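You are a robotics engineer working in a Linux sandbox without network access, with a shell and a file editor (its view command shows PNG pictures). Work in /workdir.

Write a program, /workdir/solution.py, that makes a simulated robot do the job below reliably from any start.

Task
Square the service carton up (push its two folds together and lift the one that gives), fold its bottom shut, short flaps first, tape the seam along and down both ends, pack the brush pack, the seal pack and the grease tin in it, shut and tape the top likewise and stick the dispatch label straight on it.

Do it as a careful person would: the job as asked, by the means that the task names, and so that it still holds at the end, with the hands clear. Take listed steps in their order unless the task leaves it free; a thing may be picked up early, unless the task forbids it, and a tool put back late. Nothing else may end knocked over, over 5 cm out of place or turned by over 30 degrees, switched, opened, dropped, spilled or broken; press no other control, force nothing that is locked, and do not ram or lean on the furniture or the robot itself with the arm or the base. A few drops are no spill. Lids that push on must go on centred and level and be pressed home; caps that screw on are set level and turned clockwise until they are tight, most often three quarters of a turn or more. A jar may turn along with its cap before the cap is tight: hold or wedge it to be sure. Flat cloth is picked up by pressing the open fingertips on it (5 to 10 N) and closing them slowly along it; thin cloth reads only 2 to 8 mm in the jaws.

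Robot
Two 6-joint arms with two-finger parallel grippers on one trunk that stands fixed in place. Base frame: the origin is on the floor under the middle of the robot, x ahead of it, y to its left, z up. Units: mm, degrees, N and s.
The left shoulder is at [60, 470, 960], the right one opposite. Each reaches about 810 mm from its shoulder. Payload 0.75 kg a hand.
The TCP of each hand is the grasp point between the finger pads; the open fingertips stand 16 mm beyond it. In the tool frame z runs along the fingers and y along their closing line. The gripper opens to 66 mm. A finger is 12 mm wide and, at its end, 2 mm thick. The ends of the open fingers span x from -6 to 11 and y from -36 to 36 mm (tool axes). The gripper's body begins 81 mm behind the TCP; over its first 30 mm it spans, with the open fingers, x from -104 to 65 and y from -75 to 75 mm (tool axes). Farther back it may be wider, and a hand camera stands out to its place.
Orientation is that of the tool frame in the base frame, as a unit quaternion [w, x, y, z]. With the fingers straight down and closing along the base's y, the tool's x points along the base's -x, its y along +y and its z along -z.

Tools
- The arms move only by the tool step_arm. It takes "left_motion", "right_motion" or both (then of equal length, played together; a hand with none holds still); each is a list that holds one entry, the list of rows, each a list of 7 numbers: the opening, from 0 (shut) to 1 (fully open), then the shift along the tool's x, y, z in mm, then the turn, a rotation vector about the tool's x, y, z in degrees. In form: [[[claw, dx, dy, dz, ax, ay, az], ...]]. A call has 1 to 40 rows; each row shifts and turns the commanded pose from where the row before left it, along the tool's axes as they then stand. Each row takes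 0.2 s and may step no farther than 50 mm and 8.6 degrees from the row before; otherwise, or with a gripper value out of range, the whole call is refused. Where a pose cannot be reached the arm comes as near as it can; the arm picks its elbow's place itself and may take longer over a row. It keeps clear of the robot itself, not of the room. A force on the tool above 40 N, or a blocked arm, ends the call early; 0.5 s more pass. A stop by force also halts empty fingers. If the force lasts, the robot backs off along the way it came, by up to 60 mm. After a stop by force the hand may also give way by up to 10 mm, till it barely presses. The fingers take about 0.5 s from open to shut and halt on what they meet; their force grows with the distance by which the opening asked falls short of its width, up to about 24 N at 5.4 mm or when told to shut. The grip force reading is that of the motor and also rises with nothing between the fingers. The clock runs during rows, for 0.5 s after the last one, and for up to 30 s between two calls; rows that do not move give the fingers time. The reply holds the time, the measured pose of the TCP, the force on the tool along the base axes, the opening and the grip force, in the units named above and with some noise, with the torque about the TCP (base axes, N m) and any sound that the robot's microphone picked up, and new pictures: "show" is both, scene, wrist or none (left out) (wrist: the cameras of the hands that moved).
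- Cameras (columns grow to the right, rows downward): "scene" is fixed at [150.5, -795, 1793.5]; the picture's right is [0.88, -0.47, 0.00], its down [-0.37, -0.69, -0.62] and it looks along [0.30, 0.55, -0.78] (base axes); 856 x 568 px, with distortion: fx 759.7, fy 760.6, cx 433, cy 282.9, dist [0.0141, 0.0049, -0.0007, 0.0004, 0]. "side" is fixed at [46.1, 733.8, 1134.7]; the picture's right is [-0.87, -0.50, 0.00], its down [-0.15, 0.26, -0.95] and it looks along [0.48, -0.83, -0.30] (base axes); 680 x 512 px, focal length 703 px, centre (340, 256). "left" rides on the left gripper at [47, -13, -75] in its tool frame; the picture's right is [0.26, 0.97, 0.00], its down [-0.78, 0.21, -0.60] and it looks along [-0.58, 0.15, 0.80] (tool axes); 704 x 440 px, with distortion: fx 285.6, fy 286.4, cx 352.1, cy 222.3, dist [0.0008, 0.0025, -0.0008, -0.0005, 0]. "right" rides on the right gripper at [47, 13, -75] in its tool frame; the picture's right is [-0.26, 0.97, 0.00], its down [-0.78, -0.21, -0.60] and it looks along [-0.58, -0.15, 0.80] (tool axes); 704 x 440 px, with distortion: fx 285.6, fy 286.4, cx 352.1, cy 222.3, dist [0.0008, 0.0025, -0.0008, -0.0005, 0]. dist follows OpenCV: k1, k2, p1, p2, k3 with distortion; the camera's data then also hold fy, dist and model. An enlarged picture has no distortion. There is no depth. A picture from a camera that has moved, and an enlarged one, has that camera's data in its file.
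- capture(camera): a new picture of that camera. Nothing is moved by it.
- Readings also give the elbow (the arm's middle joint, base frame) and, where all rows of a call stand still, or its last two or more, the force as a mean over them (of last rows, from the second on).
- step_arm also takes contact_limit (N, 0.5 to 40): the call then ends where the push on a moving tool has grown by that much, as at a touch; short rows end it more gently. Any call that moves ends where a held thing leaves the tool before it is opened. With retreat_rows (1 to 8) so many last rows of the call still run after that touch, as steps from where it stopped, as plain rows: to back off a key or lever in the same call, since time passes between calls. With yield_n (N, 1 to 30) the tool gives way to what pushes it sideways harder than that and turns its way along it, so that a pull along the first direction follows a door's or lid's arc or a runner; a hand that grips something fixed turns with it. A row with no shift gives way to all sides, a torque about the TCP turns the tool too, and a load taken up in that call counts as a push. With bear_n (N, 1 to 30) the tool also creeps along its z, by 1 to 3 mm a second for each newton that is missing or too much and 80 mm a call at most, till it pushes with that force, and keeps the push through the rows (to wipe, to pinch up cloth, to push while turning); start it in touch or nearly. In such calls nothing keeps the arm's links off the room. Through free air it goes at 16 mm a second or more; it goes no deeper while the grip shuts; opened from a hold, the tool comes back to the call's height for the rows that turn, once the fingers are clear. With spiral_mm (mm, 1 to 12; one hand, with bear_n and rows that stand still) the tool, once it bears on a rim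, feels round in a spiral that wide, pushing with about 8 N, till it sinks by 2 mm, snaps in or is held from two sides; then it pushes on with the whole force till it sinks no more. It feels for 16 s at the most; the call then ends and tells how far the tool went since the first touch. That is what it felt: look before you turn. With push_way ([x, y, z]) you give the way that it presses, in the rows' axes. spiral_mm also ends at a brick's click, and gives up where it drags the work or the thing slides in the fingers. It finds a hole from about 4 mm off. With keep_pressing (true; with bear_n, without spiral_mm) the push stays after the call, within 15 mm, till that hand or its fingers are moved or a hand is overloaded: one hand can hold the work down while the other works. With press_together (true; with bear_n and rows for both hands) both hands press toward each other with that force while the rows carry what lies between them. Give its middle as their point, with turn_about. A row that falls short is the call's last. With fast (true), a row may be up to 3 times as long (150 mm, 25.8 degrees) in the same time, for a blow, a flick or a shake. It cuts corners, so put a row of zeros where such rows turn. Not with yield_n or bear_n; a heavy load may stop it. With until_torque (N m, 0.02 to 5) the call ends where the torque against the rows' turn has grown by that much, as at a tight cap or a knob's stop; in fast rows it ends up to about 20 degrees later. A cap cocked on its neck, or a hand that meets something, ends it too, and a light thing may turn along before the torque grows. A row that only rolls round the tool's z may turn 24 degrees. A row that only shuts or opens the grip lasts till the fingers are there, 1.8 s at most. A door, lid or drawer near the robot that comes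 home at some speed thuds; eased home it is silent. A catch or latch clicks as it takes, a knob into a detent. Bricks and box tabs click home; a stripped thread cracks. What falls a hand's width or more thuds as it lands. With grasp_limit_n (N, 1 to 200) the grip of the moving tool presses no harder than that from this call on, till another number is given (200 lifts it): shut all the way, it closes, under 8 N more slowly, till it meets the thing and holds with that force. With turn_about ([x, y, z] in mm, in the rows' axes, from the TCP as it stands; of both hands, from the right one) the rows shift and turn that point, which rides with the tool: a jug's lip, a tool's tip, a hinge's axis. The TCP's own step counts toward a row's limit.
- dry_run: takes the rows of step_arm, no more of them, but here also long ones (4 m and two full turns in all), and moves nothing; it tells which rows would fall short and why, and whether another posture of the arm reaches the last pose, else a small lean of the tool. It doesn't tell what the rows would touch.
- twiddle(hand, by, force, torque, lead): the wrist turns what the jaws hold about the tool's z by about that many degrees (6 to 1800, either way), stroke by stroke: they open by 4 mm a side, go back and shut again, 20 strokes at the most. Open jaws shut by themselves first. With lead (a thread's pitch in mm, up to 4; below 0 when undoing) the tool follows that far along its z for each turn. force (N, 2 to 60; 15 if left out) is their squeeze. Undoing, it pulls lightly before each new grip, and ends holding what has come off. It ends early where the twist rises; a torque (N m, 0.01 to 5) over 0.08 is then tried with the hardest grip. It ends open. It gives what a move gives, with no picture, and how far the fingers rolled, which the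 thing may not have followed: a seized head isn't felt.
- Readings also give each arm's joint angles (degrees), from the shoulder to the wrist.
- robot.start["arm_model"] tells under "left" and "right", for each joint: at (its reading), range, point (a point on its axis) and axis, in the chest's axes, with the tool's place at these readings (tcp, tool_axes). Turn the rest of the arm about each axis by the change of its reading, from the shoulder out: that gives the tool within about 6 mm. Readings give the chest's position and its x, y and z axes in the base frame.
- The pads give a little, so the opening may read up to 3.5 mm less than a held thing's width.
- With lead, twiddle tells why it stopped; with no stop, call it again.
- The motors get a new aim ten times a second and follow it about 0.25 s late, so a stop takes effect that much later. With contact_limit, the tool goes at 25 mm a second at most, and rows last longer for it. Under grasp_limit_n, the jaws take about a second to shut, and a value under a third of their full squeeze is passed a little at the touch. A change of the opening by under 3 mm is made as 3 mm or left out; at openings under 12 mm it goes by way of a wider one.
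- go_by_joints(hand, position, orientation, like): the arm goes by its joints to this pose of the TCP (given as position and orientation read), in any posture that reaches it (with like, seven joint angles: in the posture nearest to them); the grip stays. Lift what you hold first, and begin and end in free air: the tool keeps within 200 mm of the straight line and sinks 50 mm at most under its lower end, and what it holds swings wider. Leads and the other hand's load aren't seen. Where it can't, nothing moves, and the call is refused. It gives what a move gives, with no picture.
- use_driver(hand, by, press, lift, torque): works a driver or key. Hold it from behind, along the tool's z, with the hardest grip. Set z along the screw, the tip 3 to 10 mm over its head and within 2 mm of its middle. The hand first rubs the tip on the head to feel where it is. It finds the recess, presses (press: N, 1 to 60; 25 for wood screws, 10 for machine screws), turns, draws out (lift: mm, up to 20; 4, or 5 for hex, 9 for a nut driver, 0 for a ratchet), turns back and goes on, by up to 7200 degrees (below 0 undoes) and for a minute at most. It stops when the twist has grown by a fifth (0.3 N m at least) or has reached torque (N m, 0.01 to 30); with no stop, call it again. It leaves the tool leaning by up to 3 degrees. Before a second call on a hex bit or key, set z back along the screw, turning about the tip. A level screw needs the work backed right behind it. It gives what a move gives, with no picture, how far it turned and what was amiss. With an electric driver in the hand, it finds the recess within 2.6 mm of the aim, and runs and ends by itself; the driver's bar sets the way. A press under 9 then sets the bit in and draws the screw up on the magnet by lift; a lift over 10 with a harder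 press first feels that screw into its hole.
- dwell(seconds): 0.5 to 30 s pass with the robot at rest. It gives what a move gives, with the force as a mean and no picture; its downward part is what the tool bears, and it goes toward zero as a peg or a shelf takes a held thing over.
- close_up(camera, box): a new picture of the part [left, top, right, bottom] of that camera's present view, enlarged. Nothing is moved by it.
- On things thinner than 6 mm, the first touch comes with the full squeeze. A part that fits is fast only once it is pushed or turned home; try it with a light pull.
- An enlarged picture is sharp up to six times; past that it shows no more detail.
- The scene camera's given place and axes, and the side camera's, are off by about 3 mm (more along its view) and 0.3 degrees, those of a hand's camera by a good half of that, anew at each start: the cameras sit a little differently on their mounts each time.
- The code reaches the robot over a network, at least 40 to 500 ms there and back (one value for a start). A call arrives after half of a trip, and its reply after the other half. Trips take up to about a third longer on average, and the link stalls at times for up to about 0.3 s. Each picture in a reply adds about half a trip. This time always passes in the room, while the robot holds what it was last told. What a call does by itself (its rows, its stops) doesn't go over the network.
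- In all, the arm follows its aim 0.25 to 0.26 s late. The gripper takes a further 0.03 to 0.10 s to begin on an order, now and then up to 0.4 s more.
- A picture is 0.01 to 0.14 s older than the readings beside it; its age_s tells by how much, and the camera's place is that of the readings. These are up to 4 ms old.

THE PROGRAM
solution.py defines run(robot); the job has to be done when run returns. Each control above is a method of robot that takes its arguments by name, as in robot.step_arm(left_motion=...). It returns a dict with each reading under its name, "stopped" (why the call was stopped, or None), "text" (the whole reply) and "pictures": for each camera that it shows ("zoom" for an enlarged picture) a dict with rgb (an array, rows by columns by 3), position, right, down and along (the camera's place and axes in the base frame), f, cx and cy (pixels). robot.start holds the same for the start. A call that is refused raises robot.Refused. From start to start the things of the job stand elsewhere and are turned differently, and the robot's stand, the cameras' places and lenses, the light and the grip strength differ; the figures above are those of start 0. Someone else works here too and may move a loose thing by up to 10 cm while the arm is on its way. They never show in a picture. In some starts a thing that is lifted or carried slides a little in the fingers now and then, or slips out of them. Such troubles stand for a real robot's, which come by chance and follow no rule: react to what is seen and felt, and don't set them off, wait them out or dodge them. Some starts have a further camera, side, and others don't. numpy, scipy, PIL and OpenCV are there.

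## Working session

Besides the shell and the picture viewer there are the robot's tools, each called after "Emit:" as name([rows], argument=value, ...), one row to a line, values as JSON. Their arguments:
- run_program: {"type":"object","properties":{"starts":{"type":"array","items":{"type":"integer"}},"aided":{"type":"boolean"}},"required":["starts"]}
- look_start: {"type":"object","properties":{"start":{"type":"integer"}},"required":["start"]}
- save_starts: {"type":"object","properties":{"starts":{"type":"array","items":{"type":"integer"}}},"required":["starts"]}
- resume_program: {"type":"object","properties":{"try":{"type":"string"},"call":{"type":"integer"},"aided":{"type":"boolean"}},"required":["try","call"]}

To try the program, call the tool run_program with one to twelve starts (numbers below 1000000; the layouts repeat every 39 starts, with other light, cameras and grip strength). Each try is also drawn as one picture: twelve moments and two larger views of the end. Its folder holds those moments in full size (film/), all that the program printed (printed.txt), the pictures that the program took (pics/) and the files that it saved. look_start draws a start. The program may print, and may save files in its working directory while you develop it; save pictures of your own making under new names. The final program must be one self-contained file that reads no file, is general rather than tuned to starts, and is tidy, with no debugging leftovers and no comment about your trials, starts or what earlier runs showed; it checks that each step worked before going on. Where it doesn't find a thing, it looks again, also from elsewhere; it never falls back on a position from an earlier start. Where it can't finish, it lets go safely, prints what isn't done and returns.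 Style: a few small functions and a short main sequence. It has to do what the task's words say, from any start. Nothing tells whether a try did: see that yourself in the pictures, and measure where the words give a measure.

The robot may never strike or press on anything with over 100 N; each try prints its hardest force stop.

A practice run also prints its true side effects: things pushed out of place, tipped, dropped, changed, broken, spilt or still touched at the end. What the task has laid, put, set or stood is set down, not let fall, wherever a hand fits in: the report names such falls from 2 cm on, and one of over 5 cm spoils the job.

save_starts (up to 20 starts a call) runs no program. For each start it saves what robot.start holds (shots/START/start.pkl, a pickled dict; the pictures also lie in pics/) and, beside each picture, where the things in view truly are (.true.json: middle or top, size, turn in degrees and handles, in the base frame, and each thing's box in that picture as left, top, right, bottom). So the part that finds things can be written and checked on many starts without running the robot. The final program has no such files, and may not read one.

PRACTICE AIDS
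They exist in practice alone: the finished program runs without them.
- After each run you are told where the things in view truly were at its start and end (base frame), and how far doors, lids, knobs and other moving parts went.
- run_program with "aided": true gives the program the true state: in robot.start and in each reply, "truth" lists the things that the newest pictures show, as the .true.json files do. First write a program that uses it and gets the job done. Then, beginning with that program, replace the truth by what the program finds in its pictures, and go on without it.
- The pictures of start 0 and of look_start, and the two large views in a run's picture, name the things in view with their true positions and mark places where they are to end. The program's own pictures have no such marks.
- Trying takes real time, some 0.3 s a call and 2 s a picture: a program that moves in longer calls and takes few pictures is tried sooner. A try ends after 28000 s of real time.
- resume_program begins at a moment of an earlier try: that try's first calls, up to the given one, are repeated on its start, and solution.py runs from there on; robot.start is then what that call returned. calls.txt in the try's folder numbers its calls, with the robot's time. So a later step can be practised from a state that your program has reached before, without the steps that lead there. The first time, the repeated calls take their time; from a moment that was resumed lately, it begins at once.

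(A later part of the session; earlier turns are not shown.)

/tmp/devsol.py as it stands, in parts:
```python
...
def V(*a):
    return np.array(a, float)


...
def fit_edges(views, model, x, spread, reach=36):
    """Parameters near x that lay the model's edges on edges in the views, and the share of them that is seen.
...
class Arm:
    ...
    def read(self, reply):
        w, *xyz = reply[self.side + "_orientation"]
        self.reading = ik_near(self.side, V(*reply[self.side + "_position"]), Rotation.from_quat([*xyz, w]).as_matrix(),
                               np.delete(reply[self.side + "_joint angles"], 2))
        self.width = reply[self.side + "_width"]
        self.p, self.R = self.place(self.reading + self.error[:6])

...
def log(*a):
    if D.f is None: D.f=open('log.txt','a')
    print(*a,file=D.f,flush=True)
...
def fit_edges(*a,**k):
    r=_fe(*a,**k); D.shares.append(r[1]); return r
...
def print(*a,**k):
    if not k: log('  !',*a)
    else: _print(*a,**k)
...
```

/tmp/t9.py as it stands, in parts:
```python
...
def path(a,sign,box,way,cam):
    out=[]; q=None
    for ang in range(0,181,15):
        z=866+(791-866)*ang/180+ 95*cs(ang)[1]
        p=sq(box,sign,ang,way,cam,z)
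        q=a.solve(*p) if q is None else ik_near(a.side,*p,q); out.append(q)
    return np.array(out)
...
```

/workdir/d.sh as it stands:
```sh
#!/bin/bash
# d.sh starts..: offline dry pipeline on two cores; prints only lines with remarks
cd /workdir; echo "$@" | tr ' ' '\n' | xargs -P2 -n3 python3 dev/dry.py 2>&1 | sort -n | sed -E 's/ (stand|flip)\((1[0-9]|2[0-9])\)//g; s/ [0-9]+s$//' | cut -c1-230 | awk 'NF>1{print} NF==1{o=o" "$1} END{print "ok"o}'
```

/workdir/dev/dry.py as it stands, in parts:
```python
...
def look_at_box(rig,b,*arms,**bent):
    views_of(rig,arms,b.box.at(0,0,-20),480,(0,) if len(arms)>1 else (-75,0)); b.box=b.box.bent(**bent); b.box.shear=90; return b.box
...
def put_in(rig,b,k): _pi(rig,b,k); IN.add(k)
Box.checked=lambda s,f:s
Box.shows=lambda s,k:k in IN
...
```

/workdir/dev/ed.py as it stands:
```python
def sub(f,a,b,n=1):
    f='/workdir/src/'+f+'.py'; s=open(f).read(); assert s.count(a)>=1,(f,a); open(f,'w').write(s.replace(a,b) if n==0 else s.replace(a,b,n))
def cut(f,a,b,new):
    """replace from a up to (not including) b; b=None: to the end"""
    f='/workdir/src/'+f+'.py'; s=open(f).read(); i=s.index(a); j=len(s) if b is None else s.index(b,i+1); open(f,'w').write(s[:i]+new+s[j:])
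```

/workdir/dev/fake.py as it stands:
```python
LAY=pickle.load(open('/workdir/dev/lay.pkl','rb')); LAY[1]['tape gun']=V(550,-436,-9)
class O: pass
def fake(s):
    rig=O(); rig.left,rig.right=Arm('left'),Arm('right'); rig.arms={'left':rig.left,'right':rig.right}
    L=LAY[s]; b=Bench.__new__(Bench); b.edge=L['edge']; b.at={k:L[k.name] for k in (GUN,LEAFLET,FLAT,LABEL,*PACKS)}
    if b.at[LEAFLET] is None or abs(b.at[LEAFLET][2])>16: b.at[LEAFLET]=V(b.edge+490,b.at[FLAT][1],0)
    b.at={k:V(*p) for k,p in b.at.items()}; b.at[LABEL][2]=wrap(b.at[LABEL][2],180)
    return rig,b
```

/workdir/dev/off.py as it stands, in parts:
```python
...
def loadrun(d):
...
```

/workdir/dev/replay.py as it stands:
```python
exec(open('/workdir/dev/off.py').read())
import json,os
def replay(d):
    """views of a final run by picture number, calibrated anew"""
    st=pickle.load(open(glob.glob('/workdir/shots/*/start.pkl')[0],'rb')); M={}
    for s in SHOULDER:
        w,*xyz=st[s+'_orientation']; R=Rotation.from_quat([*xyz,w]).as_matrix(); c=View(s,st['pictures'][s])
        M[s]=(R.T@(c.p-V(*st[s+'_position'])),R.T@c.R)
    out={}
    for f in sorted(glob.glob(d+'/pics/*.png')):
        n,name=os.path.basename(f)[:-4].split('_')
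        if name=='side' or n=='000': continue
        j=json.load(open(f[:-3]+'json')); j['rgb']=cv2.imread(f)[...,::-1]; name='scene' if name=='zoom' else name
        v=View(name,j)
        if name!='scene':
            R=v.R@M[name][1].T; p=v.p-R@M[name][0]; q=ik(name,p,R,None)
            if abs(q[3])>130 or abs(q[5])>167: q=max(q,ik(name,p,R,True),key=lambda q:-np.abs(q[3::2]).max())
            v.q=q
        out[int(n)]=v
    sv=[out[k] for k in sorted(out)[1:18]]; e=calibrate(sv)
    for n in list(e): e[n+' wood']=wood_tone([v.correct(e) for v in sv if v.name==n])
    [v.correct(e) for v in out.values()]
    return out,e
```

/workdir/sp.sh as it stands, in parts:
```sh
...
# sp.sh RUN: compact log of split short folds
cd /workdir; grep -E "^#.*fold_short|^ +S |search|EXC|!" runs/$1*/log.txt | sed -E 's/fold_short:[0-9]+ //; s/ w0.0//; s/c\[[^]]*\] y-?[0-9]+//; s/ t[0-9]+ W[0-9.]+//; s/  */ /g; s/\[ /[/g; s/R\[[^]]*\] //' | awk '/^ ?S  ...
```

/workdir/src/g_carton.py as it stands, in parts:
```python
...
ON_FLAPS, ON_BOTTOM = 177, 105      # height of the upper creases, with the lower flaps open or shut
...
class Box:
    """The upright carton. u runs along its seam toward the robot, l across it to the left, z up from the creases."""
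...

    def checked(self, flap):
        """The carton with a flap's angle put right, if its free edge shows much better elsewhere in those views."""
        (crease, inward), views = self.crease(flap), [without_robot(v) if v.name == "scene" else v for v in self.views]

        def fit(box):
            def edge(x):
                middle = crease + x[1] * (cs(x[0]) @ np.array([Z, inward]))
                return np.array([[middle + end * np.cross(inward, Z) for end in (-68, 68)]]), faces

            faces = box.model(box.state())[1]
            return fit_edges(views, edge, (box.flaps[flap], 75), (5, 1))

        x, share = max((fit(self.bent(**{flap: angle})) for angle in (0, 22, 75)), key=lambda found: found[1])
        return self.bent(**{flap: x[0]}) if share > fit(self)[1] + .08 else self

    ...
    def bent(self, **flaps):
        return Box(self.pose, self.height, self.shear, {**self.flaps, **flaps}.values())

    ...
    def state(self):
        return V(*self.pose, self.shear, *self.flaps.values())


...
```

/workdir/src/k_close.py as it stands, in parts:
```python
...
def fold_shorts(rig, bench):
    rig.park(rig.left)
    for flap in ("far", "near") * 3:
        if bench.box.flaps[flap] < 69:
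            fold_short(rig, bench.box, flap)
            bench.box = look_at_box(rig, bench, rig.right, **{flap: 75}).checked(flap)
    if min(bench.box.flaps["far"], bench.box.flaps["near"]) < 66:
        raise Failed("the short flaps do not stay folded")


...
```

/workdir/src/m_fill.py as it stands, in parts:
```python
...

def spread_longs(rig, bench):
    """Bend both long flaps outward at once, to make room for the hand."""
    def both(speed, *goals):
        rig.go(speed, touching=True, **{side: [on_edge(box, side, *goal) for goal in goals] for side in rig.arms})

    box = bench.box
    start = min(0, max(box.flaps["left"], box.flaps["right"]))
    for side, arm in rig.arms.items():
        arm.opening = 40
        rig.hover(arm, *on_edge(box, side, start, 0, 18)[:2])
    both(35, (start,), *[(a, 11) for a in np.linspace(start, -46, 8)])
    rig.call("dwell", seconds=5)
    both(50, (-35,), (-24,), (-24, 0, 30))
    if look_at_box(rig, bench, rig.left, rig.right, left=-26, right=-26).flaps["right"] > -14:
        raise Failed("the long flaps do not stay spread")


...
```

```bash
cd /workdir && python3 - <<'EOF'
exec(open('dev/ed.py').read())
sub('g_carton','def checked(self, flap):','def checked(self, flap, hoped):')
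sub('g_carton','for angle in (0, 22, 75)), key','for angle in (0, .3 * hoped, hoped)), key')
sub('k_close','.checked(flap)','.checked(flap, 75)')
sub('m_fill','''    if look_at_box(rig, bench, rig.left, rig.right, left=-26, right=-26).flaps["right"] > -14:
''','''    bench.box = look_at_box(rig, bench, rig.left, rig.right, left=-26, right=-26).checked("left", -26).checked("right", -26)
    if bench.box.flaps["right"] > -14:
''')
EOF
sed -i 's/Box.checked=lambda s,f:s/Box.checked=lambda s,*a:s/' dev/dry.py
cat > /tmp/t.py <<'EOF'
exec(open('/workdir/dev/replay.py').read())
import re
spread=12,12,4,.3,8,8,8,8
def f(b): return V(b.flaps['left'],b.flaps['right']).round()
if sys.argv[1]=='0':
    W,e=replay('/workdir/runs/118_start298'); K=sorted(W)
    for z,l in((505,0),(529,-24),(565,-37),(601,-39)):
        i=K.index(z); vs=[W[k] for k in K[i-1:i+2]]; b=Box((367,-171,175.3),ON_BOTTOM,90,(0,l,0,0)); x,s=fit_edges(vs,b.model,b.state(),spread)
        b=Box(x[:3],ON_BOTTOM,x[3],x[4:],vs); print('298',z,f(b),'->',f(b.checked('left',-26).checked('right',-26)),flush=True)
for d in sorted(glob.glob('/workdir/runs/*/views.pkl'))[::-1][int(sys.argv[1])::2]:
    d=d[:-10]; rows=[]; n=0; last=''
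    if not os.path.exists(d+'/log.txt') or int(os.path.basename(d)[:3])<85: continue
    for l in open(d+'/log.txt'):
        m=re.match(r'#(\d+) (\w+)',l)
        if m: n=int(m[1]); last=m[2]
        m=re.match(r'  > search \[([^\]]*)\] share',l)
        if m and len(m[1].split())==8 and last in('both','spread_longs') and float(m[1].split()[7])<-10 and not rows: rows.append((n,V(*map(float,m[1].split()))))
    if not rows: continue
    L,seen,err=loadrun(d)
    for n,x in rows:
        vs=[v for v in L if v.n>n][:3]
        if len(vs)<3: continue
        T=vs[-1].seen; tr=V(*[T.get(f'{w} top flap',{}).get('now',np.nan) for w in('front','back')]).round()
        b=Box(x[:3],ON_BOTTOM,x[3],x[4:],vs); c=lambda b:f(b.checked('left',-26).checked('right',-26))
        print(os.path.basename(d)[:3]+os.path.basename(d)[9:],'true',tr,'kept',c(b),'from0',c(b.bent(left=0,right=0)),flush=True)
EOF
(timeout 500 python3 /tmp/t.py 0 > /tmp/o0 2>&1 & timeout 500 python3 /tmp/t.py 1 > /tmp/o1 2>&1; wait); cat /tmp/o0 /tmp/o1 | sed 's/  */ /g; s/\.//g' | head -50
```

```text
298 505 [-1 -4] -> [-1 -4]
298 529 [-24 -1] -> [-24 -30]
298 565 [-37 -1] -> [-37 -34]
298 601 [-39 -1] -> [-39 -35]
Traceback (most recent call last):
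 File "/tmp/tpy", line 25, in <module>
 print(ospathbasename(d)[:3]+ospathbasename(d)[9:],'true',tr,'kept',c(b),'from0',c(bbent(left=0,right=0)),flush=True)
 ~^^^^^^^^^^^^^^^^^^^^^^^^
 File "/tmp/tpy", line 24, in <lambda>
 b=Box(x[:3],ON_BOTTOM,x[3],x[4:],vs); c=lambda b:f(bchecked('left',-26)checked('right',-26))
 ~~~~~~~~~^^^^^^^^^^^^
 File "<string>", line 60, in checked
 File "<string>", line 60, in <genexpr>
 File "<string>", line 58, in fit
 File "<string>", line 66, in fit_edges
ValueError: need at least one array to concatenate
Traceback (most recent call last):
 File "/tmp/tpy", line 25, in <module>
 print(ospathbasename(d)[:3]+ospathbasename(d)[9:],'true',tr,'kept',c(b),'from0',c(bbent(left=0,right=0)),flush=True)
 ~^^^^^^^^^^^^^^^^^^^^^^^^
 File "/tmp/tpy", line 24, in <lambda>
 b=Box(x[:3],ON_BOTTOM,x[3],x[4:],vs); c=lambda b:f(bchecked('left',-26)checked('right',-26))
 ~~~~~~~~~^^^^^^^^^^^^
 File "<string>", line 60, in checked
 File "<string>", line 60, in <genexpr>
 File "<string>", line 58, in fit
 File "<string>", line 66, in fit_edges
ValueError: need at least one array to concatenate
```

```bash
cd /workdir && python3 - <<'EOF'
exec(open('dev/ed.py').read())
sub('g_carton','{**self.flaps, **flaps}.values())','{**self.flaps, **flaps}.values(), self.views)')
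EOF
(timeout 500 python3 /tmp/t.py 0 > /tmp/o0 2>&1 & timeout 500 python3 /tmp/t.py 1 > /tmp/o1 2>&1; wait); cat /tmp/o0 /tmp/o1 | sed 's/  */ /g; s/\.//g' | head -50
```

```text
298 505 [-1 -4] -> [-1 -4]
298 529 [-24 -1] -> [-24 -30]
298 565 [-37 -1] -> [-37 -34]
298 601 [-39 -1] -> [-39 -35]
106218 true [-24 -25] kept [-26 -28] from0 [-26 -29]
102141 true [-26 -24] kept [-28 -25] from0 [-28 -25]
0978 true [-26 -29] kept [-27 -32] from0 [-29 -32]
09770 true [-24 -28] kept [-27 -29] from0 [-28 -31]
09751 true [-25 -26] kept [-27 -29] from0 [-29 -30]
09749 true [-23 -27] kept [-24 -29] from0 [-26 -30]
0962 true [-25 -25] kept [-27 -27] from0 [-27 -29]
09617 true [-24 -28] kept [-26 -31] from0 [-26 -31]
09517 true [-25 -30] kept [-28 -32] from0 [-28 -34]
09221 true [-28 -25] kept [-29 -27] from0 [-30 -28]
09217 true [-24 -30] kept [-26 -33] from0 [ 0 -35]
0914 true [-30 -28] kept [-33 -30] from0 [-35 -31]
09121 true [-25 -25] kept [-25 -26] from0 [-28 -26]
```

```bash
cd /workdir && cat src/[a-z]_*.py > solution.py && python3 -m py_compile solution.py && cp solution.py bak/final_119.py && diff bak/final_117.py solution.py | grep '^>' | cut -c1-150; awk 'length>130' solution.py | wc -l; timeout 300 ./d.sh 25
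```

```text
>     def checked(self, flap, hoped):
>         x, share = max((fit(self.bent(**{flap: angle})) for angle in (0, .3 * hoped, hoped)), key=lambda found: found[1])
>         return Box(self.pose, self.height, self.shear, {**self.flaps, **flaps}.values(), self.views)
>             bench.box = look_at_box(rig, bench, rig.right, **{flap: 75}).checked(flap, 75)
>     bench.box = look_at_box(rig, bench, rig.left, rig.right, left=-26, right=-26).checked("left", -26).checked("right", -26)
>     if bench.box.flaps["right"] > -14:
3
25: stand(6)
ok
```

Emit:
run_program(starts=[307,310,313,337,275,278,281,284,287,290])

```text
start 307: the program ran to its end; ended at 2585 s after 801 calls; force stops 0; side effects: none; picture: runs/119_start307/film.png
truly, at the start (base frame, mm): service carton middle [513.0, -198.0, 742.0], turned -124.0 degrees; brush pack middle [405.0, 55.0, 755.0], turned 36.0 degrees; service carton inside top [476.0, -173.0, 818.0], turned -124.0 degrees; seal pack middle [370.0, 175.0, 753.0], turned -69.0 degrees; grease tin middle [494.0, 222.0, 757.0], turned -80.0 degrees; dispatch label middle [518.0, 99.0, 815.0], turned -101.0 degrees; service carton back bottom flap middle [356.0, -272.0, 751.0], turned to 0.0 degrees (shut 90.0, open 0.0); service carton front bottom flap middle [440.0, -148.0, 742.0], turned to 0.0 degrees (shut 90.0, open 0.0); service carton left bottom flap middle [462.0, -121.0, 748.0], turned to 0.0 degrees (shut 90.0, open 0.0); service carton right bottom flap middle [339.0, -303.0, 744.0], turned to -0.0 degrees (shut 90.0, open 0.0); service carton back wall middle [429.0, -322.0, 751.0], turned to 178.0 degrees (shut 90.0, open 0.0); label feeder middle [544.0, 95.0, 777.0], turned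 -101.0 degrees; service carton left wall middle [533.0, -169.0, 748.0], turned to 2.0 degrees (shut 90.0, open 0.0); service carton right wall middle [409.0, -351.0, 744.0], turned to 2.0 degrees (shut 90.0, open 0.0); service carton back top flap middle [503.0, -372.0, 751.0], turned to 0.0 degrees (shut 90.0, open 0.0); service carton front top flap middle [587.0, -247.0, 742.0], turned to 0.0 degrees (shut 90.0, open 0.0)
truly, at the end (base frame, mm): service carton middle [408.0, -98.0, 792.0], turned -11.0 degrees; brush pack middle [338.0, -141.0, 762.0], turned 80.0 degrees; service carton inside top [394.0, -174.0, 748.0], turned -11.0 degrees; seal pack middle [470.0, -157.0, 760.0], turned 82.0 degrees; grease tin middle [404.0, -140.0, 760.0], turned 129.0 degrees; dispatch label middle [389.0, -142.0, 845.0], turned -102.0 degrees
truly, parts that move: service carton back bottom flap turns from 90 (shut) to 0 (open) degrees: 0 at the start, -18.2 to 90.3 on the way, 90 at the end; service carton front bottom flap turns from 90 (shut) to 0 (open) degrees: 0 at the start, -1.5 to 90.3 on the way, 90 at the end; service carton left bottom flap turns from 90 (shut) to 0 (open) degrees: 0 at the start, 0 to 131.8 on the way, 89.7 at the end; service carton right bottom flap turns from 90 (shut) to 0 (open) degrees: -0 at the start, -0 to 131.5 on the way, 89.7 at the end; service carton back wall turns from 90 (shut) to 0 (open) degrees: 178 at the start, 50.1 to 178 on the way, 91.5 at the end; service carton left wall turns from 90 (shut) to 0 (open) degrees: 2 at the start, 2 to 129.9 on the way, 88.5 at the end; service carton right wall turns from 90 (shut) to 0 (open) degrees: 2 at the start, 2 to 129.9 on the way, 88.5 at the end; service carton back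 top flap turns from 90 (shut) to 0 (open) degrees: 0 at the start, -46.3 to 90.3 on the way, 90.1 at the end
The carton is packed, taped and labelled.

start 310: the program ran to its end; ended at 3008 s after 907 calls; force stops 1, the hardest at 44 N; side effects: none; picture: runs/119_start310/film.png
truly, at the start (base frame, mm): service carton middle [402.0, -241.0, 742.0], turned -102.0 degrees; brush pack middle [336.0, -70.0, 755.0], turned -12.0 degrees; service carton inside top [358.0, -232.0, 818.0], turned -102.0 degrees; seal pack middle [316.0, 51.0, 753.0], turned 14.0 degrees; grease tin middle [402.0, 195.0, 757.0], turned -55.0 degrees; dispatch label middle [451.0, 48.0, 815.0], turned -78.0 degrees; label feeder middle [476.0, 53.0, 777.0], turned -78.0 degrees; service carton back wall middle [370.0, -388.0, 751.0], turned to 178.0 degrees (shut 90.0, open 0.0); service carton back bottom flap middle [283.0, -369.0, 751.0], turned to 0.0 degrees (shut 90.0, open 0.0); service carton back top flap middle [456.0, -406.0, 751.0], turned to 0.0 degrees (shut 90.0, open 0.0); service carton right top flap middle [445.0, -440.0, 744.0], turned to -0.0 degrees (shut 90.0, open 0.0); service carton left wall middle [409.0, -207.0, 748.0], turned to 2.0 degrees (shut 90.0, open 0.0); service carton front bottom flap middle [315.0, -222.0, 742.0], turned to 0.0 degrees (shut 90.0, open 0.0); service carton front top flap middle [488.0, -260.0, 742.0], turned to 0.0 degrees (shut 90.0, open 0.0); service carton left bottom flap middle [326.0, -189.0, 748.0], turned to 0.0 degrees (shut 90.0, open 0.0); service carton left top flap middle [492.0, -225.0, 748.0], turned to 0.0 degrees (shut 90.0, open 0.0)
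truly, at the end (base frame, mm): service carton middle [377.0, -146.0, 792.0], turned -10.0 degrees; brush pack middle [303.0, -182.0, 762.0], turned 81.0 degrees; service carton inside top [364.0, -222.0, 748.0], turned -10.0 degrees; seal pack middle [434.0, -206.0, 760.0], turned 81.0 degrees; grease tin middle [369.0, -190.0, 760.0], turned -113.0 degrees; dispatch label middle [362.0, -196.0, 845.0], turned -99.0 degrees
truly, parts that move: service carton back wall turns from 90 (shut) to 0 (open) degrees: 178 at the start, 51.2 to 178 on the way, 90.6 at the end; service carton back bottom flap turns from 90 (shut) to 0 (open) degrees: 0 at the start, -17.4 to 90.4 on the way, 90 at the end; service carton back top flap turns from 90 (shut) to 0 (open) degrees: 0 at the start, -50 to 90.4 on the way, 90.2 at the end; service carton right top flap turns from 90 (shut) to 0 (open) degrees: -0 at the start, -0 to 133.9 on the way, 90 at the end; service carton left wall turns from 90 (shut) to 0 (open) degrees: 2 at the start, 2 to 128.8 on the way, 89.4 at the end; service carton front bottom flap turns from 90 (shut) to 0 (open) degrees: 0 at the start, -1.5 to 90.4 on the way, 90 at the end; service carton front top flap turns from 90 (shut) to 0 (open) degrees: 0 at the start, -45.1 to 90.4 on the way, 90.3 at the end; service carton left bottom flap turns from 90 (shut) to 0 (open) degrees: 0 at the start, 0 to 127.8 on the way, 89.7 at the end
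the brush pack is not in the hand; trying again
the hands have missed the carton's folds; trying again
a move was stopped: stopped in row 5 (left hand): the force on the tool passed its limit at 44 N (the readings are from after the stop); the commanded pose is now the measured one; trying again
The carton is packed, taped and labelled.

start 313: the program ran to its end; ended at 2523 s after 752 calls; force stops 0; side effects: none; picture: runs/119_start313/film.png
truly, at the start (base frame, mm): service carton middle [435.0, -66.0, 742.0], turned -100.0 degrees; brush pack middle [335.0, 120.0, 755.0], turned 16.0 degrees; service carton inside top [391.0, -59.0, 818.0], turned -100.0 degrees; seal pack middle [433.0, 399.0, 753.0], turned -142.0 degrees; grease tin middle [553.0, 334.0, 757.0], turned 23.0 degrees; dispatch label middle [525.0, 218.0, 815.0], turned -91.0 degrees; service carton front bottom flap middle [348.0, -51.0, 742.0], turned to 0.0 degrees (shut 90.0, open 0.0); service carton back bottom flap middle [322.0, -199.0, 751.0], turned to 0.0 degrees (shut 90.0, open 0.0); service carton left bottom flap middle [358.0, -17.0, 748.0], turned to 0.0 degrees (shut 90.0, open 0.0); service carton back wall middle [410.0, -214.0, 751.0], turned to 178.0 degrees (shut 90.0, open 0.0); service carton left wall middle [441.0, -32.0, 748.0], turned to 2.0 degrees (shut 90.0, open 0.0); service carton right bottom flap middle [320.0, -234.0, 744.0], turned to -0.0 degrees (shut 90.0, open 0.0); label feeder middle [551.0, 217.0, 777.0], turned -91.0 degrees; service carton right wall middle [404.0, -249.0, 744.0], turned to 2.0 degrees (shut 90.0, open 0.0); service carton front top flap middle [523.0, -81.0, 742.0], turned to 0.0 degrees (shut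 90.0, open 0.0); service carton left top flap middle [525.0, -46.0, 748.0], turned to 0.0 degrees (shut 90.0, open 0.0)
truly, at the end (base frame, mm): service carton middle [371.0, -82.0, 792.0], turned -10.0 degrees; brush pack middle [301.0, -126.0, 762.0], turned 79.0 degrees; service carton inside top [358.0, -158.0, 748.0], turned -10.0 degrees; seal pack middle [431.0, -138.0, 760.0], turned -97.0 degrees; grease tin middle [367.0, -124.0, 760.0], turned -178.0 degrees; dispatch label middle [353.0, -130.0, 845.0], turned -101.0 degrees
truly, parts that move: service carton front bottom flap turns from 90 (shut) to 0 (open) degrees: 0 at the start, -1.5 to 90.3 on the way, 90 at the end; service carton back bottom flap turns from 90 (shut) to 0 (open) degrees: 0 at the start, -17.4 to 90.3 on the way, 90 at the end; service carton left bottom flap turns from 90 (shut) to 0 (open) degrees: 0 at the start, 0 to 129.2 on the way, 89.7 at the end; service carton back wall turns from 90 (shut) to 0 (open) degrees: 178 at the start, 51.6 to 178 on the way, 91.2 at the end; service carton left wall turns from 90 (shut) to 0 (open) degrees: 2 at the start, 2 to 128.4 on the way, 88.8 at the end; service carton right bottom flap turns from 90 (shut) to 0 (open) degrees: -0 at the start, -0 to 133.4 on the way, 89.7 at the end; service carton right wall turns from 90 (shut) to 0 (open) degrees: 2 at the start, 2 to 128.4 on the way, 88.8 at the end; service carton front top flap turns from 90 (shut) to 0 (open) degrees: 0 at the start, -48.3 to 90.3 on the way, 90.3 at the end
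The carton is packed, taped and labelled.

start 337: the program ran to its end; ended at 2857 s after 877 calls; force stops 0; side effects: none; picture: runs/119_start337/film.png
truly, at the start (base frame, mm): service carton middle [440.0, -175.0, 742.0], turned -90.0 degrees; brush pack middle [419.0, 259.0, 755.0], turned -136.0 degrees; service carton inside top [395.0, -175.0, 818.0], turned -90.0 degrees; seal pack middle [394.0, 10.0, 753.0], turned 10.0 degrees; grease tin middle [521.0, 164.0, 757.0], turned 105.0 degrees; dispatch label middle [490.0, 50.0, 815.0], turned -90.0 degrees; service carton left bottom flap middle [355.0, -140.0, 748.0], turned to 0.0 degrees (shut 90.0, open 0.0); service carton front bottom flap middle [351.0, -175.0, 742.0], turned to 0.0 degrees (shut 90.0, open 0.0); service carton back bottom flap middle [351.0, -325.0, 751.0], turned to 0.0 degrees (shut 90.0, open 0.0); service carton left wall middle [440.0, -140.0, 748.0], turned to 2.0 degrees (shut 90.0, open 0.0); service carton back wall middle [440.0, -325.0, 751.0], turned to 178.0 degrees (shut 90.0, open 0.0); service carton right bottom flap middle [355.0, -360.0, 744.0], turned to -0.0 degrees (shut 90.0, open 0.0); service carton right wall middle [440.0, -360.0, 744.0], turned to 2.0 degrees (shut 90.0, open 0.0); service carton left top flap middle [525.0, -140.0, 748.0], turned to 0.0 degrees (shut 90.0, open 0.0); service carton front top flap middle [529.0, -175.0, 742.0], turned to 0.0 degrees (shut 90.0, open 0.0); service carton back top flap middle [529.0, -325.0, 751.0], turned to 0.0 degrees (shut 90.0, open 0.0)
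truly, at the end (base frame, mm): service carton middle [379.0, -99.0, 792.0], turned -9.0 degrees; brush pack middle [300.0, -157.0, 762.0], turned -94.0 degrees; service carton inside top [367.0, -175.0, 748.0], turned -9.0 degrees; seal pack middle [439.0, -158.0, 760.0], turned 83.0 degrees; grease tin middle [370.0, -146.0, 760.0], turned 108.0 degrees; dispatch label middle [357.0, -142.0, 846.0], turned -100.0 degrees
truly, parts that move: service carton left bottom flap turns from 90 (shut) to 0 (open) degrees: 0 at the start, 0 to 129.1 on the way, 89.7 at the end; service carton front bottom flap turns from 90 (shut) to 0 (open) degrees: 0 at the start, -1.5 to 90.3 on the way, 90 at the end; service carton back bottom flap turns from 90 (shut) to 0 (open) degrees: 0 at the start, -10 to 90.3 on the way, 90 at the end; service carton left wall turns from 90 (shut) to 0 (open) degrees: 2 at the start, 2 to 130.1 on the way, 88.5 at the end; service carton back wall turns from 90 (shut) to 0 (open) degrees: 178 at the start, 49.9 to 178 on the way, 91.5 at the end; service carton right bottom flap turns from 90 (shut) to 0 (open) degrees: -0 at the start, -0 to 134.6 on the way, 89.7 at the end; service carton right wall turns from 90 (shut) to 0 (open) degrees: 2 at the start, 2 to 130.1 on the way, 88.5 at the end; service carton left top flap turns from 90 (shut) to 0 (open) degrees: 0 at the start, 0 to 139.1 on the way, 90 at the end
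a move was stopped: stopped in row 4 (right hand): the held thing left the tool; the commanded pose is now the measured one; trying again
The carton is packed, taped and labelled.

start 275: the program ran to its end; ended at 2686 s after 799 calls; force stops 0; side effects: none; picture: runs/119_start275/film.png
truly, at the start (base frame, mm): service carton middle [354.0, -275.0, 742.0], turned -97.0 degrees; brush pack middle [306.0, 189.0, 755.0], turned 71.0 degrees; service carton inside top [310.0, -270.0, 818.0], turned -97.0 degrees; seal pack middle [288.0, 50.0, 753.0], turned 180.0 degrees; grease tin middle [302.0, -99.0, 757.0], turned -169.0 degrees; dispatch label middle [502.0, 1.0, 815.0], turned -106.0 degrees; service carton back top flap middle [425.0, -435.0, 751.0], turned to 0.0 degrees (shut 90.0, open 0.0); service carton back wall middle [336.0, -424.0, 751.0], turned to 178.0 degrees (shut 90.0, open 0.0); service carton right top flap middle [417.0, -469.0, 744.0], turned to -0.0 degrees (shut 90.0, open 0.0); service carton front top flap middle [442.0, -286.0, 742.0], turned to 0.0 degrees (shut 90.0, open 0.0); service carton right wall middle [332.0, -459.0, 744.0], turned to 2.0 degrees (shut 90.0, open 0.0); service carton left top flap middle [443.0, -250.0, 748.0], turned to 0.0 degrees (shut 90.0, open 0.0); service carton left wall middle [358.0, -240.0, 748.0], turned to 2.0 degrees (shut 90.0, open 0.0); service carton back bottom flap middle [248.0, -413.0, 751.0], turned to 0.0 degrees (shut 90.0, open 0.0); service carton right bottom flap middle [248.0, -449.0, 744.0], turned to -0.0 degrees (shut 90.0, open 0.0); service carton front bottom flap middle [266.0, -265.0, 742.0], turned to 0.0 degrees (shut 90.0, open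 0.0)
truly, at the end (base frame, mm): service carton middle [335.0, -75.0, 792.0], turned -5.0 degrees; brush pack middle [272.0, -123.0, 762.0], turned 85.0 degrees; service carton inside top [329.0, -152.0, 748.0], turned -5.0 degrees; seal pack middle [401.0, -129.0, 760.0], turned 88.0 degrees; grease tin middle [335.0, -124.0, 760.0], turned 49.0 degrees; dispatch label middle [319.0, -120.0, 845.0], turned -94.0 degrees
truly, parts that move: service carton back top flap turns from 90 (shut) to 0 (open) degrees: 0 at the start, -50.4 to 90.5 on the way, 90.2 at the end; service carton back wall turns from 90 (shut) to 0 (open) degrees: 178 at the start, 51.6 to 178 on the way, 90.8 at the end; service carton right top flap turns from 90 (shut) to 0 (open) degrees: -0 at the start, -0 to 134.3 on the way, 90 at the end; service carton front top flap turns from 90 (shut) to 0 (open) degrees: 0 at the start, -56.3 to 90.4 on the way, 90.3 at the end; service carton right wall turns from 90 (shut) to 0 (open) degrees: 2 at the start, 2 to 128.4 on the way, 89.2 at the end; service carton left top flap turns from 90 (shut) to 0 (open) degrees: 0 at the start, 0 to 134.3 on the way, 90 at the end; service carton left wall turns from 90 (shut) to 0 (open) degrees: 2 at the start, 2 to 128.4 on the way, 89.2 at the end; service carton back bottom flap turns from 90 (shut) to 0 (open) degrees: 0 at the start, -17.6 to 90.4 on the way, 90 at the end
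The carton is packed, taped and labelled.

start 278: the program ran to its end; ended at 2606 s after 810 calls; force stops 1, the hardest at 40 N; side effects: none; picture: runs/119_start278/film.png
truly, at the start (base frame, mm): service carton middle [455.0, -137.0, 742.0], turned -63.0 degrees; brush pack middle [425.0, 149.0, 755.0], turned -113.0 degrees; service carton inside top [415.0, -157.0, 818.0], turned -63.0 degrees; seal pack middle [520.0, 226.0, 753.0], turned 100.0 degrees; grease tin middle [500.0, 329.0, 757.0], turned 67.0 degrees; dispatch label middle [521.0, 95.0, 815.0], turned -81.0 degrees; label feeder middle [546.0, 99.0, 777.0], turned -81.0 degrees; service carton left bottom flap middle [363.0, -144.0, 748.0], turned to 0.0 degrees (shut 90.0, open 0.0); service carton front bottom flap middle [375.0, -177.0, 742.0], turned to 0.0 degrees (shut 90.0, open 0.0); service carton left wall middle [439.0, -106.0, 748.0], turned to 2.0 degrees (shut 90.0, open 0.0); service carton back bottom flap middle [443.0, -311.0, 751.0], turned to 0.0 degrees (shut 90.0, open 0.0); service carton left top flap middle [515.0, -68.0, 748.0], turned to 0.0 degrees (shut 90.0, open 0.0); service carton front top flap middle [534.0, -97.0, 742.0], turned to 0.0 degrees (shut 90.0, open 0.0); service carton back wall middle [522.0, -271.0, 751.0], turned to 178.0 degrees (shut 90.0, open 0.0); service carton right bottom flap middle [462.0, -341.0, 744.0], turned to -0.0 degrees (shut 90.0, open 0.0); service carton right wall middle [538.0, -303.0, 744.0], turned to 2.0 degrees (shut 90.0, open 0.0)
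truly, at the end (base frame, mm): service carton middle [423.0, -99.0, 792.0], turned -10.0 degrees; brush pack middle [334.0, -128.0, 762.0], turned -102.0 degrees; service carton inside top [411.0, -175.0, 748.0], turned -10.0 degrees; grease tin middle [406.0, -126.0, 762.0], turned -107.0 degrees; dispatch label middle [409.0, -146.0, 845.0], turned -102.0 degrees
truly, parts that move: service carton left bottom flap turns from 90 (shut) to 0 (open) degrees: 0 at the start, 0 to 129.5 on the way, 89.7 at the end; service carton front bottom flap turns from 90 (shut) to 0 (open) degrees: 0 at the start, -1.5 to 90.4 on the way, 90 at the end; service carton left wall turns from 90 (shut) to 0 (open) degrees: 2 at the start, 2 to 127.6 on the way, 89.1 at the end; service carton back bottom flap turns from 90 (shut) to 0 (open) degrees: 0 at the start, -18.6 to 90.4 on the way, 90 at the end; service carton left top flap turns from 90 (shut) to 0 (open) degrees: 0 at the start, 0 to 137.7 on the way, 90 at the end; service carton front top flap turns from 90 (shut) to 0 (open) degrees: 0 at the start, -61.7 to 90.4 on the way, 90.3 at the end; service carton back wall turns from 90 (shut) to 0 (open) degrees: 178 at the start, 52.4 to 178 on the way, 90.9 at the end; service carton right bottom flap turns from 90 (shut) to 0 (open) degrees: -0 at the start, -0 to 134.1 on the way, 89.7 at the end
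a move was stopped: stopped in row 4 (left hand): the force on the tool passed its limit at 40 N (the readings are from after the stop); the commanded pose is now the measured one; trying again
The carton is packed, taped and labelled.

start 281: the program ran to its end; ended at 2909 s after 1016 calls; force stops 0; side effects: none; picture: runs/119_start281/film.png
truly, at the start (base frame, mm): brush pack middle [385.0, -53.0, 755.0], turned -69.0 degrees; service carton inside top [509.0, -228.0, 818.0], turned -105.0 degrees; seal pack middle [403.0, 71.0, 753.0], turned -115.0 degrees; grease tin middle [517.0, 129.0, 757.0], turned 125.0 degrees; dispatch label middle [555.0, -30.0, 815.0], turned -84.0 degrees; service carton back bottom flap middle [427.0, -362.0, 751.0], turned to 0.0 degrees (shut 90.0, open 0.0); service carton right bottom flap middle [422.0, -397.0, 744.0], turned to -0.0 degrees (shut 90.0, open 0.0); service carton front bottom flap middle [466.0, -217.0, 742.0], turned to 0.0 degrees (shut 90.0, open 0.0); service carton back wall middle [513.0, -385.0, 751.0], turned to 178.0 degrees (shut 90.0, open 0.0); service carton left bottom flap middle [479.0, -184.0, 748.0], turned to 0.0 degrees (shut 90.0, open 0.0); service carton right wall middle [504.0, -419.0, 744.0], turned to 2.0 degrees (shut 90.0, open 0.0); label feeder middle [581.0, -28.0, 777.0], turned -84.0 degrees; service carton left wall middle [561.0, -206.0, 748.0], turned to 2.0 degrees (shut 90.0, open 0.0); service carton back top flap middle [599.0, -408.0, 751.0], turned to 0.0 degrees (shut 90.0, open 0.0); service carton right top flap middle [586.0, -441.0, 744.0], turned to -0.0 degrees (shut 90.0, open 0.0); service carton front top flap middle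 [638.0, -263.0, 742.0], turned to 0.0 degrees (shut 90.0, open 0.0)
truly, at the end (base frame, mm): service carton middle [418.0, -85.0, 792.0], turned -18.0 degrees; brush pack middle [341.0, -116.0, 762.0], turned 73.0 degrees; service carton inside top [395.0, -158.0, 748.0], turned -18.0 degrees; seal pack middle [468.0, -149.0, 760.0], turned 75.0 degrees; grease tin middle [406.0, -125.0, 760.0], turned -101.0 degrees; dispatch label middle [392.0, -127.0, 845.0], turned -106.0 degrees; red tape gun middle [351.0, -862.0, 767.0], turned 120.0 degrees
truly, parts that move: service carton back bottom flap turns from 90 (shut) to 0 (open) degrees: 0 at the start, -16.4 to 90.4 on the way, 90 at the end; service carton right bottom flap turns from 90 (shut) to 0 (open) degrees: -0 at the start, -0 to 135.2 on the way, 89.7 at the end; service carton front bottom flap turns from 90 (shut) to 0 (open) degrees: 0 at the start, -1.5 to 90.3 on the way, 90 at the end; service carton back wall turns from 90 (shut) to 0 (open) degrees: 178 at the start, 49 to 178 on the way, 91.2 at the end; service carton left bottom flap turns from 90 (shut) to 0 (open) degrees: 0 at the start, 0 to 127.1 on the way, 89.7 at the end; service carton right wall turns from 90 (shut) to 0 (open) degrees: 2 at the start, 2 to 131 on the way, 88.8 at the end; service carton left wall turns from 90 (shut) to 0 (open) degrees: 2 at the start, 2 to 131 on the way, 88.8 at the end; service carton back top flap turns from 90 (shut) to 0 (open) degrees: 0 at the start, -48.5 to 90.3 on the way, 90.1 at the end
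the seal pack has been moved; trying again
a move was stopped: stopped in row 16 (right hand): the held thing left the tool; the commanded pose is now the measured one; trying again
the tape gun is not to be seen; trying again
the tape gun is not to be seen; trying again
Not done: putting the tape gun back, as the tape gun is not to be seen.
The carton is packed, taped and labelled.

start 284: the program ran to its end; ended at 2685 s after 825 calls; force stops 0; side effects: none; picture: runs/119_start284/film.png
truly, at the start (base frame, mm): brush pack middle [395.0, 60.0, 755.0], turned -6.0 degrees; service carton inside top [445.0, -125.0, 818.0], turned -90.0 degrees; seal pack middle [361.0, 140.0, 753.0], turned 71.0 degrees; grease tin middle [362.0, 260.0, 757.0], turned 18.0 degrees; dispatch label middle [540.0, 100.0, 815.0], turned -90.0 degrees; service carton left bottom flap middle [405.0, -90.0, 748.0], turned to 0.0 degrees (shut 90.0, open 0.0); service carton front bottom flap middle [401.0, -125.0, 742.0], turned to 0.0 degrees (shut 90.0, open 0.0); service carton back bottom flap middle [401.0, -275.0, 751.0], turned to 0.0 degrees (shut 90.0, open 0.0); service carton left wall middle [490.0, -90.0, 748.0], turned to 2.0 degrees (shut 90.0, open 0.0); service carton right bottom flap middle [405.0, -310.0, 744.0], turned to -0.0 degrees (shut 90.0, open 0.0); label feeder middle [566.0, 100.0, 777.0], turned -90.0 degrees; service carton back wall middle [490.0, -275.0, 751.0], turned to 178.0 degrees (shut 90.0, open 0.0); service carton right wall middle [490.0, -310.0, 744.0], turned to 2.0 degrees (shut 90.0, open 0.0); service carton left top flap middle [575.0, -90.0, 748.0], turned to 0.0 degrees (shut 90.0, open 0.0); service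 carton front top flap middle [579.0, -125.0, 742.0], turned to 0.0 degrees (shut 90.0, open 0.0); service carton back top flap middle [579.0, -275.0, 751.0], turned to 0.0 degrees (shut 90.0, open 0.0)
truly, at the end (base frame, mm): service carton middle [423.0, -83.0, 792.0], turned -16.0 degrees; brush pack middle [344.0, -111.0, 762.0], turned 74.0 degrees; service carton inside top [401.0, -156.0, 748.0], turned -16.0 degrees; seal pack middle [471.0, -146.0, 760.0], turned 75.0 degrees; grease tin middle [409.0, -121.0, 760.0], turned 151.0 degrees; dispatch label middle [396.0, -124.0, 846.0], turned -106.0 degrees
truly, parts that move: service carton left bottom flap turns from 90 (shut) to 0 (open) degrees: 0 at the start, 0 to 125.5 on the way, 89.7 at the end; service carton front bottom flap turns from 90 (shut) to 0 (open) degrees: 0 at the start, -1.5 to 90.3 on the way, 90 at the end; service carton back bottom flap turns from 90 (shut) to 0 (open) degrees: 0 at the start, -17.7 to 90.4 on the way, 90 at the end; service carton left wall turns from 90 (shut) to 0 (open) degrees: 2 at the start, 2 to 127.6 on the way, 88.7 at the end; service carton right bottom flap turns from 90 (shut) to 0 (open) degrees: -0 at the start, -0 to 134.4 on the way, 89.7 at the end; service carton back wall turns from 90 (shut) to 0 (open) degrees: 178 at the start, 52.4 to 178 on the way, 91.3 at the end; service carton right wall turns from 90 (shut) to 0 (open) degrees: 2 at the start, 2 to 127.6 on the way, 88.7 at the end; service carton left top flap turns from 90 (shut) to 0 (open) degrees: 0 at the start, 0 to 136.2 on the way, 90 at the end
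The carton is packed, taped and labelled.

start 287: the program ran to its end; ended at 2668 s after 881 calls; force stops 0; side effects: none; picture: runs/119_start287/film.png
truly, at the start (base frame, mm): service carton middle [490.0, -225.0, 742.0], turned -90.0 degrees; brush pack middle [550.0, 151.0, 755.0], turned 87.0 degrees; service carton inside top [445.0, -225.0, 818.0], turned -90.0 degrees; seal pack middle [434.0, 122.0, 753.0], turned -134.0 degrees; grease tin middle [400.0, -35.0, 757.0], turned -47.0 degrees; dispatch label middle [540.0, 0.0, 815.0], turned -90.0 degrees; label feeder middle [566.0, 0.0, 777.0], turned -90.0 degrees; service carton left bottom flap middle [405.0, -190.0, 748.0], turned to 0.0 degrees (shut 90.0, open 0.0); service carton front bottom flap middle [401.0, -225.0, 742.0], turned to 0.0 degrees (shut 90.0, open 0.0); service carton back bottom flap middle [401.0, -375.0, 751.0], turned to 0.0 degrees (shut 90.0, open 0.0); service carton left wall middle [490.0, -190.0, 748.0], turned to 2.0 degrees (shut 90.0, open 0.0); service carton right bottom flap middle [405.0, -410.0, 744.0], turned to -0.0 degrees (shut 90.0, open 0.0); service carton back wall middle [490.0, -375.0, 751.0], turned to 178.0 degrees (shut 90.0, open 0.0); service carton right wall middle [490.0, -410.0, 744.0], turned to 2.0 degrees (shut 90.0, open 0.0); service carton left top flap middle [575.0, -190.0, 748.0], turned to 0.0 degrees (shut 90.0, open 0.0); service carton front top flap middle [579.0, -225.0, 742.0], turned to 0.0 degrees (shut 90.0, open 0.0)
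truly, at the end (base frame, mm): service carton middle [410.0, -109.0, 792.0], turned -10.0 degrees; brush pack middle [334.0, -149.0, 762.0], turned 80.0 degrees; service carton inside top [397.0, -185.0, 748.0], turned -10.0 degrees; seal pack middle [466.0, -164.0, 760.0], turned -99.0 degrees; grease tin middle [402.0, -150.0, 760.0], turned 160.0 degrees; dispatch label middle [393.0, -155.0, 846.0], turned -101.0 degrees
truly, parts that move: service carton left bottom flap turns from 90 (shut) to 0 (open) degrees: 0 at the start, 0 to 129.5 on the way, 89.7 at the end; service carton front bottom flap turns from 90 (shut) to 0 (open) degrees: 0 at the start, -1.5 to 90.3 on the way, 90 at the end; service carton back bottom flap turns from 90 (shut) to 0 (open) degrees: 0 at the start, -17.5 to 90.3 on the way, 90 at the end; service carton left wall turns from 90 (shut) to 0 (open) degrees: 2 at the start, 2 to 129.1 on the way, 88.5 at the end; service carton right bottom flap turns from 90 (shut) to 0 (open) degrees: -0 at the start, -0 to 135.6 on the way, 89.7 at the end; service carton back wall turns from 90 (shut) to 0 (open) degrees: 178 at the start, 50.9 to 178 on the way, 91.5 at the end; service carton right wall turns from 90 (shut) to 0 (open) degrees: 2 at the start, 2 to 129.1 on the way, 88.5 at the end; service carton left top flap turns from 90 (shut) to 0 (open) degrees: 0 at the start, 0 to 138 on the way, 90 at the end
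the hands have missed the carton's folds; trying again
a move was stopped: stopped in row 4 (right hand): the held thing left the tool; the commanded pose is now the measured one; trying again
The carton is packed, taped and labelled.

start 290: the program ran to its end; ended at 3067 s after 973 calls; force stops 0; side effects: none; picture: runs/119_start290/film.png
truly, at the start (base frame, mm): service carton middle [440.0, -125.0, 742.0], turned -90.0 degrees; brush pack middle [303.0, 32.0, 755.0], turned -78.0 degrees; service carton inside top [395.0, -125.0, 818.0], turned -90.0 degrees; seal pack middle [403.0, 181.0, 753.0], turned 15.0 degrees; grease tin middle [303.0, 224.0, 757.0], turned -46.0 degrees; dispatch label middle [490.0, 100.0, 815.0], turned -90.0 degrees; label feeder middle [516.0, 100.0, 777.0], turned -90.0 degrees; service carton left bottom flap middle [355.0, -90.0, 748.0], turned to 0.0 degrees (shut 90.0, open 0.0); service carton front bottom flap middle [351.0, -125.0, 742.0], turned to 0.0 degrees (shut 90.0, open 0.0); service carton left wall middle [440.0, -90.0, 748.0], turned to 2.0 degrees (shut 90.0, open 0.0); service carton back bottom flap middle [351.0, -275.0, 751.0], turned to 0.0 degrees (shut 90.0, open 0.0); service carton left top flap middle [525.0, -90.0, 748.0], turned to 0.0 degrees (shut 90.0, open 0.0); service carton right bottom flap middle [355.0, -310.0, 744.0], turned to -0.0 degrees (shut 90.0, open 0.0); service carton back wall middle [440.0, -275.0, 751.0], turned to 178.0 degrees (shut 90.0, open 0.0); service carton front top flap middle [529.0, -125.0, 742.0], turned to 0.0 degrees (shut 90.0, open 0.0); service carton right wall middle [440.0, -310.0, 744.0], turned to 2.0 degrees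 (shut 90.0, open 0.0)
truly, at the end (base frame, mm): service carton middle [412.0, -115.0, 792.0], turned -10.0 degrees; brush pack middle [342.0, -159.0, 762.0], turned -102.0 degrees; service carton inside top [399.0, -191.0, 748.0], turned -10.0 degrees; seal pack middle [471.0, -178.0, 760.0], turned -99.0 degrees; grease tin middle [409.0, -158.0, 760.0], turned 136.0 degrees; dispatch label middle [398.0, -160.0, 845.0], turned -99.0 degrees
truly, parts that move: service carton left bottom flap turns from 90 (shut) to 0 (open) degrees: 0 at the start, 0 to 123.4 on the way, 89.7 at the end; service carton front bottom flap turns from 90 (shut) to 0 (open) degrees: 0 at the start, -1.5 to 90.3 on the way, 90 at the end; service carton left wall turns from 90 (shut) to 0 (open) degrees: 2 at the start, 2 to 129.3 on the way, 88.7 at the end; service carton back bottom flap turns from 90 (shut) to 0 (open) degrees: 0 at the start, -17 to 90.3 on the way, 90 at the end; service carton left top flap turns from 90 (shut) to 0 (open) degrees: 0 at the start, 0 to 135.6 on the way, 90 at the end; service carton right bottom flap turns from 90 (shut) to 0 (open) degrees: -0 at the start, -0 to 133 on the way, 89.7 at the end; service carton back wall turns from 90 (shut) to 0 (open) degrees: 178 at the start, 50.7 to 178 on the way, 91.3 at the end; service carton front top flap turns from 90 (shut) to 0 (open) degrees: 0 at the start, -47.8 to 90.4 on the way, 90.3 at the end
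the brush pack has been moved; trying again
a move was refused: it found no way there; nothing moved; trying again
a move was stopped: out of reach; trying again
a move was refused: it found no way there; nothing moved; trying again
there is no room to square the carton up; trying again
The carton is packed, taped and labelled.
```

```bash
cd /workdir; python3 - <<'EOF'
from PIL import Image, ImageDraw
import glob,os
n=lambda f:int(os.path.basename(f).split('_')[0])
W=Image.new('RGB',(1440,1200))
for k,s in enumerate((307,310,313,337,275,278,281,284,287,290)):
    fs=sorted(glob.glob(f'runs/119_start{s}/pics/*.png'),key=n)
    for j,f in enumerate(fs[-3:-1]):
        m=Image.open(f).convert('RGB').resize((360,240)); ImageDraw.Draw(m).text((5,5),f'{s}',fill=(0,255,0)); W.paste(m,(720*(k%2)+360*j,240*(k//2)))
W.save('/tmp/m.png')
fs=[f for f in sorted(glob.glob('runs/119_start278/pics/*.png'),key=n) if 590<n(f)<730 and 'left' not in f]
fs=fs[-16:]
W=Image.new('RGB',(1280,1050))
for j,f in enumerate(fs):
    m=Image.open(f).convert('RGB').resize((320,210)); ImageDraw.Draw(m).text((5,5),'278 '+os.path.basename(f)[:4],fill=(0,255,0)); W.paste(m,(320*(j%4),210*(j//4)))
for j,s in enumerate((278,281)):
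    W.paste(Image.open(f'runs/119_start{s}/film.png').convert('RGB').crop((0,600,640,1000)).resize((336,210)),(340*j,840))
z=[f for f in sorted(glob.glob('runs/119_start281/pics/*_right.png'),key=n)]
W.save('/tmp/n.png')
EOF
```

```text
(no output)
```

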